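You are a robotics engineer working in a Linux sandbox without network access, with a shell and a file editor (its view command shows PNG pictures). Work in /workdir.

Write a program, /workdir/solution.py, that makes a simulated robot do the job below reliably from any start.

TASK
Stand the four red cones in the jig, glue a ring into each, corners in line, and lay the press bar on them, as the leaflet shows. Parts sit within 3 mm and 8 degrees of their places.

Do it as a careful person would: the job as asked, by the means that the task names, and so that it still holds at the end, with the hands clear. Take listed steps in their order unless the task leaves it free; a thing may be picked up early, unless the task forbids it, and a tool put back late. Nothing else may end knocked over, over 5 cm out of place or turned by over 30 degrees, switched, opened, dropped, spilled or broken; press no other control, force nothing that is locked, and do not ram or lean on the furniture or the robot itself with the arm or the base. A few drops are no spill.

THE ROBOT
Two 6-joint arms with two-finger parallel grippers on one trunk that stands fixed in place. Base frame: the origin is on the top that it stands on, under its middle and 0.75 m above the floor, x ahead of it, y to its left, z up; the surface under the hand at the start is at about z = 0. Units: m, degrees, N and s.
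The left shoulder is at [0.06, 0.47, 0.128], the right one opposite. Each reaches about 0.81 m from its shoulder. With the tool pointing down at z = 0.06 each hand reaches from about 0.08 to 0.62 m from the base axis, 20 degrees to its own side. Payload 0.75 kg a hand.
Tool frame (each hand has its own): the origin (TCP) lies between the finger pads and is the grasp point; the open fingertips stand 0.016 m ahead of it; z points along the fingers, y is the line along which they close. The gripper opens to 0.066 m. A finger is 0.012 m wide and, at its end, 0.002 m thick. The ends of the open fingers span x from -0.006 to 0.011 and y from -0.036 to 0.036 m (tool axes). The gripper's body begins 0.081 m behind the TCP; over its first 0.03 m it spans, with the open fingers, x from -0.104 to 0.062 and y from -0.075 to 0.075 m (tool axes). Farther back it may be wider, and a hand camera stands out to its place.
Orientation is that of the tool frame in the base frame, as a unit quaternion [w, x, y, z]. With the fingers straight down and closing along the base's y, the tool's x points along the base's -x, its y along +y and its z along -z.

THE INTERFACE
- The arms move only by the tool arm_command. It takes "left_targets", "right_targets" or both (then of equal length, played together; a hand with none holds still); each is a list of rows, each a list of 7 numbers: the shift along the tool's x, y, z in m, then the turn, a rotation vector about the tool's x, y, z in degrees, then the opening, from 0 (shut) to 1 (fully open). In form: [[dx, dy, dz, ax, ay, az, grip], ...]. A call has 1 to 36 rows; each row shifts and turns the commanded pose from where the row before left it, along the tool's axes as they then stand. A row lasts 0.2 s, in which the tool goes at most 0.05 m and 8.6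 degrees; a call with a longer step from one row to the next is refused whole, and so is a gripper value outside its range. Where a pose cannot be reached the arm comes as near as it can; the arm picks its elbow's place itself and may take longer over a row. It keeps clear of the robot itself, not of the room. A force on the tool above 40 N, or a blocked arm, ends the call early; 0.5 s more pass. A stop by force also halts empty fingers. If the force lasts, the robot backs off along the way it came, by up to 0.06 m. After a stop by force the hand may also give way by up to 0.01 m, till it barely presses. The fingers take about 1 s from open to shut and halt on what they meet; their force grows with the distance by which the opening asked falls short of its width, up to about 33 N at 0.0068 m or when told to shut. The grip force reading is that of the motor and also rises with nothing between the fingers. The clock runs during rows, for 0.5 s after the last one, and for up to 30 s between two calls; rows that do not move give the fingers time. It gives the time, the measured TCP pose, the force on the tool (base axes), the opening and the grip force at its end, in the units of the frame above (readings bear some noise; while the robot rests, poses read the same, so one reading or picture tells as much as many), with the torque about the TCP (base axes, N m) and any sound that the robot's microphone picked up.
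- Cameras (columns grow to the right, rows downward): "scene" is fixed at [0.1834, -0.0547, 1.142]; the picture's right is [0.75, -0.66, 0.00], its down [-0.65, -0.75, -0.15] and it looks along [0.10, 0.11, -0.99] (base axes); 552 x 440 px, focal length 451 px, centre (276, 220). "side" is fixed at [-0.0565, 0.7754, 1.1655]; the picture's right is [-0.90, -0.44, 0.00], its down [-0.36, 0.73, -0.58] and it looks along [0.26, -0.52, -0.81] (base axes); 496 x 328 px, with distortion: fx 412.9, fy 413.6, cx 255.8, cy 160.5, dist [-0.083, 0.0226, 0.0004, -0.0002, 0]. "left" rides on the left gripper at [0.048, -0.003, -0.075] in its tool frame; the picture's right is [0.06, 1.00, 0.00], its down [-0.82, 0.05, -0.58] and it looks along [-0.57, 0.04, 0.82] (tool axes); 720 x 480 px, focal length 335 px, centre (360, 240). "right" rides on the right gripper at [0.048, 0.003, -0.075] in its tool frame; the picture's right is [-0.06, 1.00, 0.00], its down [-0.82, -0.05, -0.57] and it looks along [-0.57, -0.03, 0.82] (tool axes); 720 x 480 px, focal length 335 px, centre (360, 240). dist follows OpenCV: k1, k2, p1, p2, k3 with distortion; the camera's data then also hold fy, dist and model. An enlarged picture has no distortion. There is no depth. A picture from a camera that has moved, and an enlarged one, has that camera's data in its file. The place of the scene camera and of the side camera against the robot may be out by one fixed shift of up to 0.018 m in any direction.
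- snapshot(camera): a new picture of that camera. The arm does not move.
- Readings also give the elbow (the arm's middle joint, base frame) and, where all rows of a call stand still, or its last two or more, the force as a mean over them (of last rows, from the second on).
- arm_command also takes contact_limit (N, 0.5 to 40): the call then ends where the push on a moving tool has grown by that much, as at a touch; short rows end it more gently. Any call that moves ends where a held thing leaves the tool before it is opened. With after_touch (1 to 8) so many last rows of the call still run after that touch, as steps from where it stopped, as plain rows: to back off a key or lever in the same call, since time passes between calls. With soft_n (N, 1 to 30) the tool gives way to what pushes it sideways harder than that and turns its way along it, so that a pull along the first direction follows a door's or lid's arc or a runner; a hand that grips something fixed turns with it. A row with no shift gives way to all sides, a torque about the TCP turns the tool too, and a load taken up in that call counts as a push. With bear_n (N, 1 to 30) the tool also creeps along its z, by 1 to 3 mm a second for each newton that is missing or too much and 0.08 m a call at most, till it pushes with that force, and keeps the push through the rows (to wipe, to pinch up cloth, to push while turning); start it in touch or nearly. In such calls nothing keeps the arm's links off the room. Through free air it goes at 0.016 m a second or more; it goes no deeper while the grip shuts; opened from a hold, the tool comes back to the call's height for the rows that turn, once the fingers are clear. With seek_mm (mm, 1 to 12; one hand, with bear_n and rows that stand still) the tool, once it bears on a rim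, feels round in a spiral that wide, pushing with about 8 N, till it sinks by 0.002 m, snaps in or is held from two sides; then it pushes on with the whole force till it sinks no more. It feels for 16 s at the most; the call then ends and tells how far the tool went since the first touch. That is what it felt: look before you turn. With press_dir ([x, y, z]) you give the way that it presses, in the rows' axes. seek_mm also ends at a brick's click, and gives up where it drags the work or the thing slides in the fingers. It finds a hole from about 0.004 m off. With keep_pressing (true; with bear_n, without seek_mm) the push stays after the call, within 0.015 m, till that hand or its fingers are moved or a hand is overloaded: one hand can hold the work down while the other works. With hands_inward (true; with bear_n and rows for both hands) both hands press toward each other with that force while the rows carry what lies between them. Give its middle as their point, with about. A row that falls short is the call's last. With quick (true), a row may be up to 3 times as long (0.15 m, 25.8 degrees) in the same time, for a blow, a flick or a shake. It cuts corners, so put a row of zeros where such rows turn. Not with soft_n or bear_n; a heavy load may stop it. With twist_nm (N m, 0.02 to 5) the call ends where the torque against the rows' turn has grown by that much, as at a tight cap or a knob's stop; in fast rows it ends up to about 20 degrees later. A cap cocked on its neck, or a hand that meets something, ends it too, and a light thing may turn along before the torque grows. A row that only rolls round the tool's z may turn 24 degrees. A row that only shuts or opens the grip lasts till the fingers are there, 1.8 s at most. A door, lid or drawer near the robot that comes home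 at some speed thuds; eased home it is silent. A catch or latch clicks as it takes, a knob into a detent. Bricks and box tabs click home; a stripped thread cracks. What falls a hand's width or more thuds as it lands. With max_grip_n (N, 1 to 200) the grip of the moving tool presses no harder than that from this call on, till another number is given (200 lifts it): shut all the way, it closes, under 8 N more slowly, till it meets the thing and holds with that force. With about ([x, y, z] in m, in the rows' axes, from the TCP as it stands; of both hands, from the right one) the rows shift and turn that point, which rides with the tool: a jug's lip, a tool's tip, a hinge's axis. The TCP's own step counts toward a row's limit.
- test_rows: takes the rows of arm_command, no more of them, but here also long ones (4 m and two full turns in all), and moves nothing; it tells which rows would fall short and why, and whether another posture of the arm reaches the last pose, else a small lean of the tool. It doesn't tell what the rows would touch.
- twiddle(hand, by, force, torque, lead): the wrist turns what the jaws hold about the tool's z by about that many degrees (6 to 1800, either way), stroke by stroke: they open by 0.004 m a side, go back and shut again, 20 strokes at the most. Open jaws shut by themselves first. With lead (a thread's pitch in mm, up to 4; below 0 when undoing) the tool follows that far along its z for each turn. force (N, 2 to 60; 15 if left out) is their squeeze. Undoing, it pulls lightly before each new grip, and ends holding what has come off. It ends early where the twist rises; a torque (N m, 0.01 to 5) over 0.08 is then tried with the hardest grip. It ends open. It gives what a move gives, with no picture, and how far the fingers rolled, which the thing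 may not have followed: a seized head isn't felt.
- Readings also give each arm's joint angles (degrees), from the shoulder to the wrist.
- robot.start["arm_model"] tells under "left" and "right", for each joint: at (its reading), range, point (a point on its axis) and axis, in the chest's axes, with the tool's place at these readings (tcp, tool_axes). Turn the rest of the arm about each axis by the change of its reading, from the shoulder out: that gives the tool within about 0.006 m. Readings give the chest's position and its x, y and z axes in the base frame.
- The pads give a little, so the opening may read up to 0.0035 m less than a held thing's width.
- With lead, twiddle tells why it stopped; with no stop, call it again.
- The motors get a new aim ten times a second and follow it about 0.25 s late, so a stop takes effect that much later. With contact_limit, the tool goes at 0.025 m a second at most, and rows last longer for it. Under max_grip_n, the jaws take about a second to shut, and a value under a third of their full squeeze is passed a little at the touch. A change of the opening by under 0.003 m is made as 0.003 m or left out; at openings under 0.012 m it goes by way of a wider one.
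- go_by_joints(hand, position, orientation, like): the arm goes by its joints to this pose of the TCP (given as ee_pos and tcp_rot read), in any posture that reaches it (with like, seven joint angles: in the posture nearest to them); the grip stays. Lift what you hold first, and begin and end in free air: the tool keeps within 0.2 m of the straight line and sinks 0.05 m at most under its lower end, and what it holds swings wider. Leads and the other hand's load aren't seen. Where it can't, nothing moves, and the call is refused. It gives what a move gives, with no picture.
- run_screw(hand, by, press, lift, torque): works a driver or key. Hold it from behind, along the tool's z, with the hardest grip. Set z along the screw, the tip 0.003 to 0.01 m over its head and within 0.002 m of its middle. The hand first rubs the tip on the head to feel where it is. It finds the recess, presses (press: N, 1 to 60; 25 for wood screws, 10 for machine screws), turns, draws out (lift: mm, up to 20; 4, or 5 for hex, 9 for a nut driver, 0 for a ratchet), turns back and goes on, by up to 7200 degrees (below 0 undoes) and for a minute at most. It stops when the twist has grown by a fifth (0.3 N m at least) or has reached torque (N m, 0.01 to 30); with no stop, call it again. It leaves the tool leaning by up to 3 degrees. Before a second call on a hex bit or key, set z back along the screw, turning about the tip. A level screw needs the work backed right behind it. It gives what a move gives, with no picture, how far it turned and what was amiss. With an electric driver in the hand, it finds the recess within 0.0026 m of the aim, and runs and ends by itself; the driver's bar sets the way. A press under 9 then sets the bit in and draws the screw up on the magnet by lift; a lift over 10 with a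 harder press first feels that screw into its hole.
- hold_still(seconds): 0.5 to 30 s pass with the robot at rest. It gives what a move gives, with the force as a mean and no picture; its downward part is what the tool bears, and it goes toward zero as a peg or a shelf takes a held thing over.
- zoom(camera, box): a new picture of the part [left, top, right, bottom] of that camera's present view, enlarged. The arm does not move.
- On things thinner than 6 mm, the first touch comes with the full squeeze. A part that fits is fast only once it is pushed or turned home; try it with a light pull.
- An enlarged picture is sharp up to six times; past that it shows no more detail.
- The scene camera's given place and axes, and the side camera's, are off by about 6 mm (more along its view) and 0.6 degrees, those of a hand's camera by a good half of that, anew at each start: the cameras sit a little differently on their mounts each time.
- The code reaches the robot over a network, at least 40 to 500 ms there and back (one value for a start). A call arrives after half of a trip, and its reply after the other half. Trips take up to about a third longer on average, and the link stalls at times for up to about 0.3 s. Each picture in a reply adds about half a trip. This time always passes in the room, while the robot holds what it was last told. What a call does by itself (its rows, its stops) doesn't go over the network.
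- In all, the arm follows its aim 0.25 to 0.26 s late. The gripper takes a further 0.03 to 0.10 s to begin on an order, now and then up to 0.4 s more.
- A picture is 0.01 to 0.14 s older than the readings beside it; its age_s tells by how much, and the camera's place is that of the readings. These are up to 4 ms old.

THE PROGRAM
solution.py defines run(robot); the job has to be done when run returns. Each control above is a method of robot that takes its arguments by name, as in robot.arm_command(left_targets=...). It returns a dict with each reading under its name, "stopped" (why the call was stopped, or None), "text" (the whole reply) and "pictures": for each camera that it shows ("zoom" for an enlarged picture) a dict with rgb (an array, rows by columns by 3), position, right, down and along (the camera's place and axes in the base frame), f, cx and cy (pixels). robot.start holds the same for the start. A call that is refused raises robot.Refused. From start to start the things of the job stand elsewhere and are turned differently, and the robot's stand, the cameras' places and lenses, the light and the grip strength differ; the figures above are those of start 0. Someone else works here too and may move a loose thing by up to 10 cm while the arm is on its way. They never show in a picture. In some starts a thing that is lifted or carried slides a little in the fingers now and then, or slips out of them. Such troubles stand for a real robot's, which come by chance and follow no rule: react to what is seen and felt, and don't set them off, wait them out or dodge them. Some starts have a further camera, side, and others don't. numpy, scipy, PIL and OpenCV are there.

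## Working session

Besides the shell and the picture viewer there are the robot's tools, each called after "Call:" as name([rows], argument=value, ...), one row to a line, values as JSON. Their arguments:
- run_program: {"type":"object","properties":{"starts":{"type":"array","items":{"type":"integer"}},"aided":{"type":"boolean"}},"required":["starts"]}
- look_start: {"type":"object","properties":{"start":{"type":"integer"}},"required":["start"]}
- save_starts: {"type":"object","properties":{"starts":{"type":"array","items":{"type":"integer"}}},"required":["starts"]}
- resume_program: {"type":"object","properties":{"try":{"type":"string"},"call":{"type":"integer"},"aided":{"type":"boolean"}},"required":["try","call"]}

Start 0 reads:
time_s: 0.0
left_ee_pos: [0.2759, 0.3806, 0.3787]
left_tcp_rot: [-0.008, 0.001, 1.0, 0.002]
left_wrist_force: [-0.5, 0.5, 0.2]
left_moment: [0.0, 0.05, -0.02]
left_gripper_width: 0.0659
left_finger_force: 0.0
left_joint angles: [22.3, -16.0, 0.0, 77.0, 0.2, 120.0, 22.3]
left_elbow: [0.0359, 0.4799, 0.433]
right_ee_pos: [0.3002, -0.4694, 0.3237]
right_tcp_rot: [-0.009, -0.004, 1.0, -0.001]
right_wrist_force: [0.7, 0.0, 0.0]
right_moment: [0.01, -0.02, -0.03]
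right_gripper_width: 0.0659
right_finger_force: 0.1
right_joint angles: [0.2, -19.0, 0.0, 91.1, -0.1, 109.0, -0.3]
right_elbow: [0.0181, -0.4701, 0.4311]
chest position: [0.0001, -0.0002, 0.128]
chest axes: [[1.0, 0.0, 0.0], [0.0, 1.0, 0.0], [0.0, 0.0, 1.0]]
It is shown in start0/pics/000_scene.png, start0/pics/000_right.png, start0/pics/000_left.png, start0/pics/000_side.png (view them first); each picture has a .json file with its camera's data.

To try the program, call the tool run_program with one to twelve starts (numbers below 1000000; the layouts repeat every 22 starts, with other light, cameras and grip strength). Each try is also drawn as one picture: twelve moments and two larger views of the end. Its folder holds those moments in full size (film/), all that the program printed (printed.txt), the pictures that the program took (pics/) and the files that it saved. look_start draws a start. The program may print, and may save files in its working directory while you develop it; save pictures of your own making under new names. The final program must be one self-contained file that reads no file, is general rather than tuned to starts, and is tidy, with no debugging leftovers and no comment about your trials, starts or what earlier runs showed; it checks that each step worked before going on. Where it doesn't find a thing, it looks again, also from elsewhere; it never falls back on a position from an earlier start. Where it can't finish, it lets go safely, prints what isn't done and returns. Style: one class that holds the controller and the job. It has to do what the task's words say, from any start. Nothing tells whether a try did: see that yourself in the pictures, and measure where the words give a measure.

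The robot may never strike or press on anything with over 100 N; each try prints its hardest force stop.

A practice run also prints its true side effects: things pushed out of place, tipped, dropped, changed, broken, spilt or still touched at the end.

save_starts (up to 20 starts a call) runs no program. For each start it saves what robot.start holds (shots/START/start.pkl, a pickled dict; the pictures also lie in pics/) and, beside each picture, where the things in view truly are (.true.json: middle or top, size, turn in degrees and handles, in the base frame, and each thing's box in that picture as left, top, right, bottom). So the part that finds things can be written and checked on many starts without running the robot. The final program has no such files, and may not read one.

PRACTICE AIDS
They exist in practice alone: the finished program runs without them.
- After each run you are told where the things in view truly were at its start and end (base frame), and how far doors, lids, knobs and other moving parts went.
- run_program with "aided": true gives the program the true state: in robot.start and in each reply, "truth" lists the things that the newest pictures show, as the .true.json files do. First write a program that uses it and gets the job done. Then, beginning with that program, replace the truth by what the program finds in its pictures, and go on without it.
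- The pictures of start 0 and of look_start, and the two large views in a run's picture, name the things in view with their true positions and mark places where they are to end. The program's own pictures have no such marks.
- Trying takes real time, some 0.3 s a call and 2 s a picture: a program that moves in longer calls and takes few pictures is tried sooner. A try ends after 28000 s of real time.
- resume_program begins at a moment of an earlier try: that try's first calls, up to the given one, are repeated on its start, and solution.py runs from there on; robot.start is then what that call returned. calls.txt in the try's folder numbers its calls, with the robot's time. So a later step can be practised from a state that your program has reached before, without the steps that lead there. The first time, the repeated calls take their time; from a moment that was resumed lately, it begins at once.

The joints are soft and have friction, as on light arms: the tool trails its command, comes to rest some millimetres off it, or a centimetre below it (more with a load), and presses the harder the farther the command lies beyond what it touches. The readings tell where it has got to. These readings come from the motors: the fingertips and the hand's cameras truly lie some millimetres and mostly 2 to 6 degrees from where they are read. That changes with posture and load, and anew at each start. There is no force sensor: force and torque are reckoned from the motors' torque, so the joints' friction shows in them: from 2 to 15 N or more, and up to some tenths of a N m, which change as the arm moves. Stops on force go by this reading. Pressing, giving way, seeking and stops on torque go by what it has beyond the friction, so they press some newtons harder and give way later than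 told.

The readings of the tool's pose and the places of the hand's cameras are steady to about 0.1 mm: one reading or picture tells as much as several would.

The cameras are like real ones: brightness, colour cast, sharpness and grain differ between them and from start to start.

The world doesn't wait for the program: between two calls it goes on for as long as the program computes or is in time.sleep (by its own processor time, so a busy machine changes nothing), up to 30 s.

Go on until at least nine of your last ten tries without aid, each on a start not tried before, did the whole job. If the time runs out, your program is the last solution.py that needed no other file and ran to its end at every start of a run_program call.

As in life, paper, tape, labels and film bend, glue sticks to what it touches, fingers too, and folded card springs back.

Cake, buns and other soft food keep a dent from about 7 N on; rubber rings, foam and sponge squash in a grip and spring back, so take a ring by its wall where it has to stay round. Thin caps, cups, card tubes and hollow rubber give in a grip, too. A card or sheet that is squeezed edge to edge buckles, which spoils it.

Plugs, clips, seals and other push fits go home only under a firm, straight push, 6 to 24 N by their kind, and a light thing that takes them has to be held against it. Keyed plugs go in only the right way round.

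```bash
cd /workdir; ls -laR . | head -50; for f in start0/pics/*.json; do echo $f; cat $f; echo; done; nproc; free -g; python3 -c "import cv2, scipy, numpy, sys; print(cv2.__version__, scipy.__version__, numpy.__version__, sys.version)"
```

```text
.:
total 16
drwxr-xr-x  4 agent agent 4096 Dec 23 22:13 .
drwxr-xr-x 22 root  root  4096 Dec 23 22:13 ..
drwxr-xr-x  2 agent agent 4096 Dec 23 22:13 pics
drwxr-xr-x  3 agent agent 4096 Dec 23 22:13 start0

./pics:
total 8
drwxr-xr-x 2 agent agent 4096 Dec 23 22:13 .
drwxr-xr-x 4 agent agent 4096 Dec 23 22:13 ..

./start0:
total 12
drwxr-xr-x 3 agent agent 4096 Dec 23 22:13 .
drwxr-xr-x 4 agent agent 4096 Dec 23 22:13 ..
drwxr-xr-x 2 agent agent 4096 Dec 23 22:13 pics

./start0/pics:
total 1416
drwxr-xr-x 2 agent agent   4096 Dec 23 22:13 .
drwxr-xr-x 3 agent agent   4096 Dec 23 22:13 ..
-rw-r--r-- 1 agent agent    196 Jan  1  1970 000_left.json
-rw-r--r-- 1 agent agent 440716 Jan  1  1970 000_left.png
-rw-r--r-- 1 agent agent    200 Jan  1  1970 000_right.json
-rw-r--r-- 1 agent agent 389146 Jan  1  1970 000_right.png
-rw-r--r-- 1 agent agent    198 Jan  1  1970 000_scene.json
-rw-r--r-- 1 agent agent 370576 Jan  1  1970 000_scene.png
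-rw-r--r-- 1 agent agent    273 Jan  1  1970 000_side.json
-rw-r--r-- 1 agent agent 213980 Jan  1  1970 000_side.png
start0/pics/000_left.json
{"position": [0.23, 0.3774, 0.4541], "right": [-0.0577, 0.9984, 0.0039], "down": [0.8259, 0.0456, 0.5619], "along": [0.5608, 0.0357, -0.8272], "f": 335.1, "cx": 360.0, "cy": 240.0, "age_s": 0.042}
start0/pics/000_right.json
{"position": [0.2536, -0.4667, 0.3987], "right": [0.053, 0.9986, -0.0032], "down": [0.8276, -0.0421, 0.5596], "along": [0.5588, -0.0323, -0.8287], "f": 335.1, "cx": 360.0, "cy": 240.0, "age_s": 0.044}
start0/pics/000_scene.json
{"position": [0.1834, -0.0547, 1.142], "right": [0.7538, -0.6571, 0.0], "down": [-0.6496, -0.7451, -0.1511], "along": [0.0993, 0.1139, -0.9885], "f": 451.3, "cx": 276.0, "cy": 220.0, "age_s": 0.031}
start0/pics/000_side.json
{"position": [-0.0565, 0.7754, 1.1655], "right": [-0.8961, -0.4438, 0.0], "down": [-0.3615, 0.73, -0.58], "along": [0.2574, -0.5198, -0.8146], "f": 412.9, "cx": 255.8, "cy": 160.5, "fy": 413.6, "dist": [-0.083, 0.0226, 0.0004, -0.0002, 0], "model": "radial", "age_s": 0.02}
2
               total        used        free      shared  buff/cache   available
Mem:               3           0           3           0           0           3
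Swap:              0           0           0
4.12.0 1.16.1 2.3.5 3.13.15 (main, Aug  5 2026, 12:25:43) [GCC 15.3.0]
```

View /workdir/start0/pics/000_scene.png

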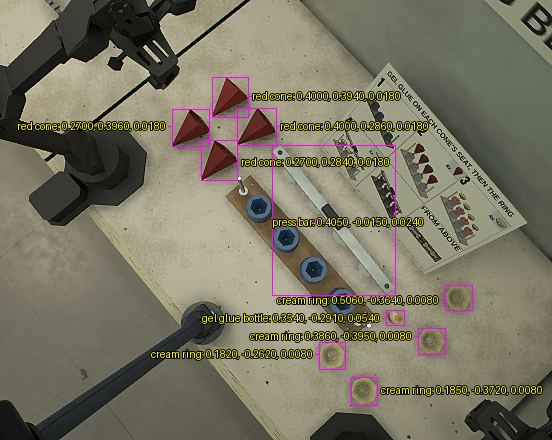

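View /workdir/start0/pics/000_right.png

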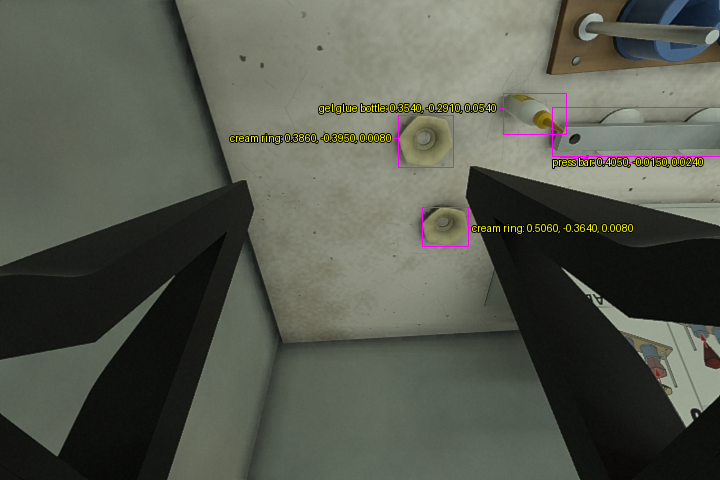

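View /workdir/start0/pics/000_left.png

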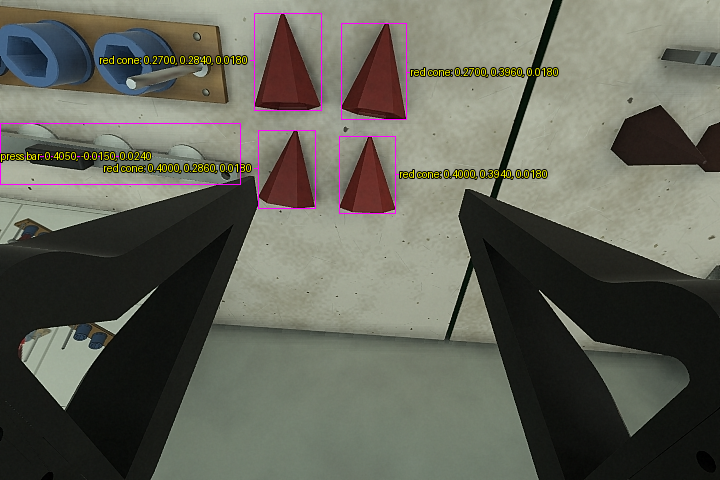

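View /workdir/start0/pics/000_side.png

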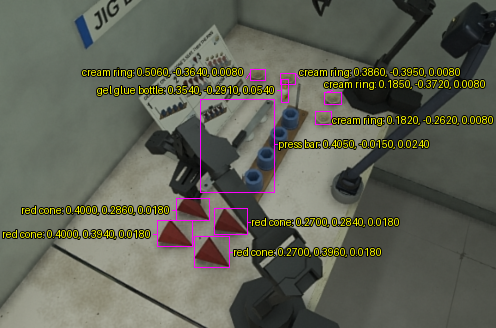

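Call:
save_starts(starts=[0,1,2,3,4,5,6,7,8,9,10,11,12,13,14,15,16,17,18,19])

```text
shots/0: start.pkl, pics/000_scene.true.json, pics/000_right.true.json, pics/000_left.true.json, pics/000_side.true.json
shots/1: start.pkl, pics/000_scene.true.json, pics/000_right.true.json, pics/000_left.true.json, pics/000_side.true.json
shots/2: start.pkl, pics/000_scene.true.json, pics/000_right.true.json, pics/000_left.true.json, pics/000_side.true.json
shots/3: start.pkl, pics/000_scene.true.json, pics/000_right.true.json, pics/000_left.true.json, pics/000_side.true.json
shots/4: start.pkl, pics/000_scene.true.json, pics/000_right.true.json, pics/000_left.true.json, pics/000_side.true.json
shots/5: start.pkl, pics/000_scene.true.json, pics/000_right.true.json, pics/000_left.true.json, pics/000_side.true.json
shots/6: start.pkl, pics/000_scene.true.json, pics/000_right.true.json, pics/000_left.true.json, pics/000_side.true.json
shots/7: start.pkl, pics/000_scene.true.json, pics/000_right.true.json, pics/000_left.true.json, pics/000_side.true.json
shots/8: start.pkl, pics/000_scene.true.json, pics/000_right.true.json, pics/000_left.true.json, pics/000_side.true.json
shots/9: start.pkl, pics/000_scene.true.json, pics/000_right.true.json, pics/000_left.true.json, pics/000_side.true.json
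shots/10: start.pkl, pics/000_scene.true.json, pics/000_right.true.json, pics/000_left.true.json, pics/000_side.true.json
shots/11: start.pkl, pics/000_scene.true.json, pics/000_right.true.json, pics/000_left.true.json, pics/000_side.true.json
shots/12: start.pkl, pics/000_scene.true.json, pics/000_right.true.json, pics/000_left.true.json, pics/000_side.true.json
shots/13: start.pkl, pics/000_scene.true.json, pics/000_right.true.json, pics/000_left.true.json, pics/000_side.true.json
shots/14: start.pkl, pics/000_scene.true.json, pics/000_right.true.json, pics/000_left.true.json, pics/000_side.true.json
shots/15: start.pkl, pics/000_scene.true.json, pics/000_right.true.json, pics/000_left.true.json, pics/000_side.true.json
shots/16: start.pkl, pics/000_scene.true.json, pics/000_right.true.json, pics/000_left.true.json, pics/000_side.true.json
shots/17: start.pkl, pics/000_scene.true.json, pics/000_right.true.json, pics/000_left.true.json, pics/000_side.true.json
shots/18: start.pkl, pics/000_scene.true.json, pics/000_right.true.json, pics/000_left.true.json, pics/000_side.true.json
shots/19: start.pkl, pics/000_scene.true.json, pics/000_right.true.json, pics/000_left.true.json, pics/000_side.true.json
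```

```bash
cd /workdir; ls -R shots | head -40; cat shots/0/pics/*scene*.true.json
```

```text
shots:
0
1
10
11
12
13
14
15
16
17
18
19
2
3
4
5
6
7
8
9

shots/0:
pics
start.pkl

shots/0/pics:
000_left.json
000_left.png
000_left.true.json
000_right.json
000_right.png
000_right.true.json
000_scene.json
000_scene.png
000_scene.true.json
000_side.json
000_side.png
000_side.true.json

{"time_s": 0.0, "things": [{"name": "red cone", "centre": [0.27, 0.284, 0.018], "size": [0.082, 0.071, 0.099], "yaw": 95.0, "tilt": 71, "foot_top_z": [-0.032, 0.067], "box": [201, 140, 237, 180]}, {"name": "cream ring", "centre": [0.182, -0.262, 0.008], "size": [0.067, 0.058, 0.016], "yaw": 92.0, "tilt": 0, "foot_top_z": [0.0, 0.016], "box": [319, 342, 345, 369]}, {"name": "red cone", "centre": [0.27, 0.396, 0.018], "size": [0.082, 0.071, 0.099], "yaw": 86.0, "tilt": 71, "foot_top_z": [-0.032, 0.067], "box": [172, 109, 209, 146]}, {"name": "cream ring", "centre": [0.185, -0.372, 0.008], "size": [0.067, 0.058, 0.016], "yaw": -83.0, "tilt": 0, "foot_top_z": [0.0, 0.016], "box": [351, 377, 377, 405]}, {"name": "red cone", "centre": [0.4, 0.286, 0.018], "size": [0.082, 0.071, 0.099], "yaw": 84.0, "tilt": 71, "foot_top_z": [-0.032, 0.067], "box": [237, 108, 276, 145]}, {"name": "cream ring", "centre": [0.506, -0.364, 0.008], "size": [0.067, 0.058, 0.016], "yaw": 15.0, "tilt": 0, "foot_top_z": [0.0, 0.016], "box": [445, 285, 472, 310]}, {"name": "red cone", "centre": [0.4, 0.394, 0.018], "size": [0.082, 0.071, 0.099], "yaw": 93.0, "tilt": 71, "foot_top_z": [-0.032, 0.067], "box": [212, 77, 248, 117]}, {"name": "cream ring", "centre": [0.386, -0.395, 0.008], "size": [0.067, 0.058, 0.016], "yaw": 18.0, "tilt": 0, "foot_top_z": [0.0, 0.016], "box": [418, 328, 445, 354]}, {"name": "press bar", "centre":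 [0.405, -0.015, 0.024], "size": [0.456, 0.056, 0.048], "yaw": -93.0, "tilt": 0, "foot_top_z": [0.0, 0.048], "box": [272, 145, 395, 295]}, {"name": "gel glue bottle", "centre": [0.354, -0.291, 0.054], "size": [0.034, 0.023, 0.108], "yaw": -110.0, "tilt": 0, "foot_top_z": [0.0, 0.108], "box": [386, 310, 404, 325]}]}
```

```bash
cd /workdir; python3 -c "
import pickle, numpy as np
s=pickle.load(open('shots/0/start.pkl','rb'))
for k,v in s.items():
    if k=='pictures':
        for c,p in v.items(): print(c,{a:(b.shape if a=='rgb' else b) for a,b in p.items()})
    else: print(k,v)
"
python3 - <<'E'
import cv2, numpy as np
ims=[cv2.imread(f'/workdir/shots/{i}/pics/000_scene.png') for i in range(20)]
print([i.shape for i in ims])
ims=[cv2.resize(i,(552,440)) for i in ims]
import os
os.makedirs('/workdir/v',exist_ok=True)
for k in range(0,20,6):
    sub=ims[k:k+6]
    while len(sub)<6: sub.append(np.zeros_like(ims[0]))
    cv2.imwrite(f'/workdir/v/sc{k}.png',np.vstack([np.hstack(sub[:3]),np.hstack(sub[3:])]))
E
```

```text
stopped None
text time_s: 0.0
left_ee_pos: [0.2759, 0.3806, 0.3787]
left_tcp_rot: [-0.008, 0.001, 1.0, 0.002]
left_wrist_force: [-0.5, 0.5, 0.2]
left_moment: [0.0, 0.05, -0.02]
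left_gripper_width: 0.0659
left_finger_force: 0.0
left_joint angles: [22.3, -16.0, 0.0, 77.0, 0.2, 120.0, 22.3]
left_elbow: [0.0359, 0.4799, 0.433]
right_ee_pos: [0.3002, -0.4694, 0.3237]
right_tcp_rot: [-0.009, -0.004, 1.0, -0.001]
right_wrist_force: [0.7, 0.0, 0.0]
right_moment: [0.01, -0.02, -0.03]
right_gripper_width: 0.0659
right_finger_force: 0.1
right_joint angles: [0.2, -19.0, 0.0, 91.1, -0.1, 109.0, -0.3]
right_elbow: [0.0181, -0.4701, 0.4311]
chest position: [0.0001, -0.0002, 0.128]
chest axes: [[1.0, 0.0, 0.0], [0.0, 1.0, 0.0], [0.0, 0.0, 1.0]]
time_s 0.0
left_ee_pos [0.2759, 0.3806, 0.3787]
left_tcp_rot [-0.008, 0.001, 1.0, 0.002]
left_wrist_force [-0.5, 0.5, 0.2]
left_moment [0.0, 0.05, -0.02]
left_gripper_width 0.0659
left_finger_force 0.0
left_joint angles [22.3, -16.0, 0.0, 77.0, 0.2, 120.0, 22.3]
left_elbow [0.0359, 0.4799, 0.433]
right_ee_pos [0.3002, -0.4694, 0.3237]
right_tcp_rot [-0.009, -0.004, 1.0, -0.001]
right_wrist_force [0.7, 0.0, 0.0]
right_moment [0.01, -0.02, -0.03]
right_gripper_width 0.0659
right_finger_force 0.1
right_joint angles [0.2, -19.0, 0.0, 91.1, -0.1, 109.0, -0.3]
right_elbow [0.0181, -0.4701, 0.4311]
chest position [0.0001, -0.0002, 0.128]
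chest axes [[1.0, 0.0, 0.0], [0.0, 1.0, 0.0], [0.0, 0.0, 1.0]]
scene {'position': array([ 0.1834, -0.0547,  1.142 ]), 'right': array([ 0.7538, -0.6571,  0.    ]), 'down': array([-0.6496, -0.7451, -0.1511]), 'along': array([ 0.0993,  0.1139, -0.9885]), 'f': 451.3, 'cx': 276.0, 'cy': 220.0, 'age_s': 0.031, 'rgb': (440, 552, 3)}
right {'position': array([ 0.2536, -0.4667,  0.3987]), 'right': array([ 0.053 ,  0.9986, -0.0032]), 'down': array([ 0.8276, -0.0421,  0.5596]), 'along': array([ 0.5588, -0.0323, -0.8287]), 'f': 335.1, 'cx': 360.0, 'cy': 240.0, 'age_s': 0.044, 'rgb': (480, 720, 3)}
left {'position': array([0.23  , 0.3774, 0.4541]), 'right': array([-0.0577,  0.9984,  0.0039]), 'down': array([0.8259, 0.0456, 0.5619]), 'along': array([ 0.5608,  0.0357, -0.8272]), 'f': 335.1, 'cx': 360.0, 'cy': 240.0, 'age_s': 0.042, 'rgb': (480, 720, 3)}
side {'position': array([-0.0565,  0.7754,  1.1655]), 'right': array([-0.8961, -0.4438,  0.    ]), 'down': array([-0.3615,  0.73  , -0.58  ]), 'along': array([ 0.2574, -0.5198, -0.8146]), 'f': 412.9, 'cx': 255.8, 'cy': 160.5, 'fy': 413.6, 'dist': array([-0.083 ,  0.0226,  0.0004, -0.0002,  0.    ]), 'model': 'radial', 'age_s': 0.02, 'rgb': (328, 496, 3)}
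arm_model {'left': {'at': [22.33, -16.0, 0.0, 76.97, 0.16, 119.98, 22.29], 'range': [[-175.0, 175.0], [-104.0, 70.0], [0.0, 0.0], [2.0, 178.0], [-175.0, 175.0], [-105.0, 126.0], [-175.0, 175.0]], 'point': [[0.06, 0.47, -0.048], [0.06, 0.47, 0.0], [0.06, 0.47, 0.0], [0.0365, 0.4797, 0.3048], [0.1982, 0.4132, 0.4019], [0.2791, 0.38, 0.4504], [0.2774, 0.3804, 0.3457]], 'axis': [[0.0, 0.0, -1.0], [0.3799, 0.925, 0.0], [0.0, 0.0, 0.0], [0.3799, 0.925, 0.0], [-0.8088, 0.3322, -0.4852], [0.3812, 0.9245, -0.0025], [0.0164, -0.0041, 0.9999]], 'slides': [False, False, False, False, False, False, False], 'tcp': [0.2759, 0.3808, 0.2507], 'tool_axes': [[-0.9999, 0.0012, 0.0156], [0.0013, 1.0, 0.0041], [-0.0156, 0.0041, -0.9999]]}, 'right': {'at': [0.17, -19.04, 0.0, 91.08, -0.07, 109.05, -0.33], 'range': [[-175.0, 175.0], [-104.0, 70.0], [0.0, 0.0], [2.0, 178.0], [-175.0, 175.0], [-105.0, 126.0], [-175.0, 175.0]], 'point': [[0.06, -0.47, -0.048], [0.06, -0.47, 0.0], [0.06, -0.47, 0.0], [0.0184, -0.4701, 0.3031], [0.2087, -0.4696, 0.3647], [0.3038, -0.4693, 0.3955], [0.3018, -0.4694, 0.2908]], 'axis': [[0.0, 0.0, 1.0], [-0.003, 1.0, 0.0], [0.0, 0.0, 0.0], [-0.003, 1.0, 0.0], [0.9513, 0.0029, 0.3083], [-0.0026, 1.0, -0.0012], [-0.0191, -0.0012, -0.9998]], 'slides': [False, False, False, False, False, False, False], 'tcp': [0.3001, -0.4695, 0.1958], 'tool_axes': [[-0.9998, -0.0076, 0.0183], [-0.0076, 1.0, -0.0011], [-0.0183, -0.0012, -0.9998]]}}
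[(440, 552, 3), (440, 552, 3), (440, 552, 3), (440, 552, 3), (440, 552, 3), (440, 552, 3), (440, 552, 3), (440, 552, 3), (440, 552, 3), (440, 552, 3), (440, 552, 3), (440, 552, 3), (440, 552, 3), (440, 552, 3), (440, 552, 3), (440, 552, 3), (440, 552, 3), (440, 552, 3), (440, 552, 3), (440, 552, 3)]
```

Call:
save_starts(starts=[20,21,22,23,24,25,26,27,28,29,30,31,32,33,34,35,36,37,38,39])

```text
shots/20: start.pkl, pics/000_scene.true.json, pics/000_right.true.json, pics/000_left.true.json, pics/000_side.true.json
shots/21: start.pkl, pics/000_scene.true.json, pics/000_right.true.json, pics/000_left.true.json, pics/000_side.true.json
shots/22: start.pkl, pics/000_scene.true.json, pics/000_right.true.json, pics/000_left.true.json, pics/000_side.true.json
shots/23: start.pkl, pics/000_scene.true.json, pics/000_right.true.json, pics/000_left.true.json, pics/000_side.true.json
shots/24: start.pkl, pics/000_scene.true.json, pics/000_right.true.json, pics/000_left.true.json, pics/000_side.true.json
shots/25: start.pkl, pics/000_scene.true.json, pics/000_right.true.json, pics/000_left.true.json, pics/000_side.true.json
shots/26: start.pkl, pics/000_scene.true.json, pics/000_right.true.json, pics/000_left.true.json, pics/000_side.true.json
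shots/27: start.pkl, pics/000_scene.true.json, pics/000_right.true.json, pics/000_left.true.json, pics/000_side.true.json
shots/28: start.pkl, pics/000_scene.true.json, pics/000_right.true.json, pics/000_left.true.json, pics/000_side.true.json
shots/29: start.pkl, pics/000_scene.true.json, pics/000_right.true.json, pics/000_left.true.json, pics/000_side.true.json
shots/30: start.pkl, pics/000_scene.true.json, pics/000_right.true.json, pics/000_left.true.json, pics/000_side.true.json
shots/31: start.pkl, pics/000_scene.true.json, pics/000_right.true.json, pics/000_left.true.json, pics/000_side.true.json
shots/32: start.pkl, pics/000_scene.true.json, pics/000_right.true.json, pics/000_left.true.json, pics/000_side.true.json
shots/33: start.pkl, pics/000_scene.true.json, pics/000_right.true.json, pics/000_left.true.json, pics/000_side.true.json
shots/34: start.pkl, pics/000_scene.true.json, pics/000_right.true.json, pics/000_left.true.json, pics/000_side.true.json
shots/35: start.pkl, pics/000_scene.true.json, pics/000_right.true.json, pics/000_left.true.json, pics/000_side.true.json
shots/36: start.pkl, pics/000_scene.true.json, pics/000_right.true.json, pics/000_left.true.json, pics/000_side.true.json
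shots/37: start.pkl, pics/000_scene.true.json, pics/000_right.true.json, pics/000_left.true.json, pics/000_side.true.json
shots/38: start.pkl, pics/000_scene.true.json, pics/000_right.true.json, pics/000_left.true.json, pics/000_side.true.json
shots/39: start.pkl, pics/000_scene.true.json, pics/000_right.true.json, pics/000_left.true.json, pics/000_side.true.json
```

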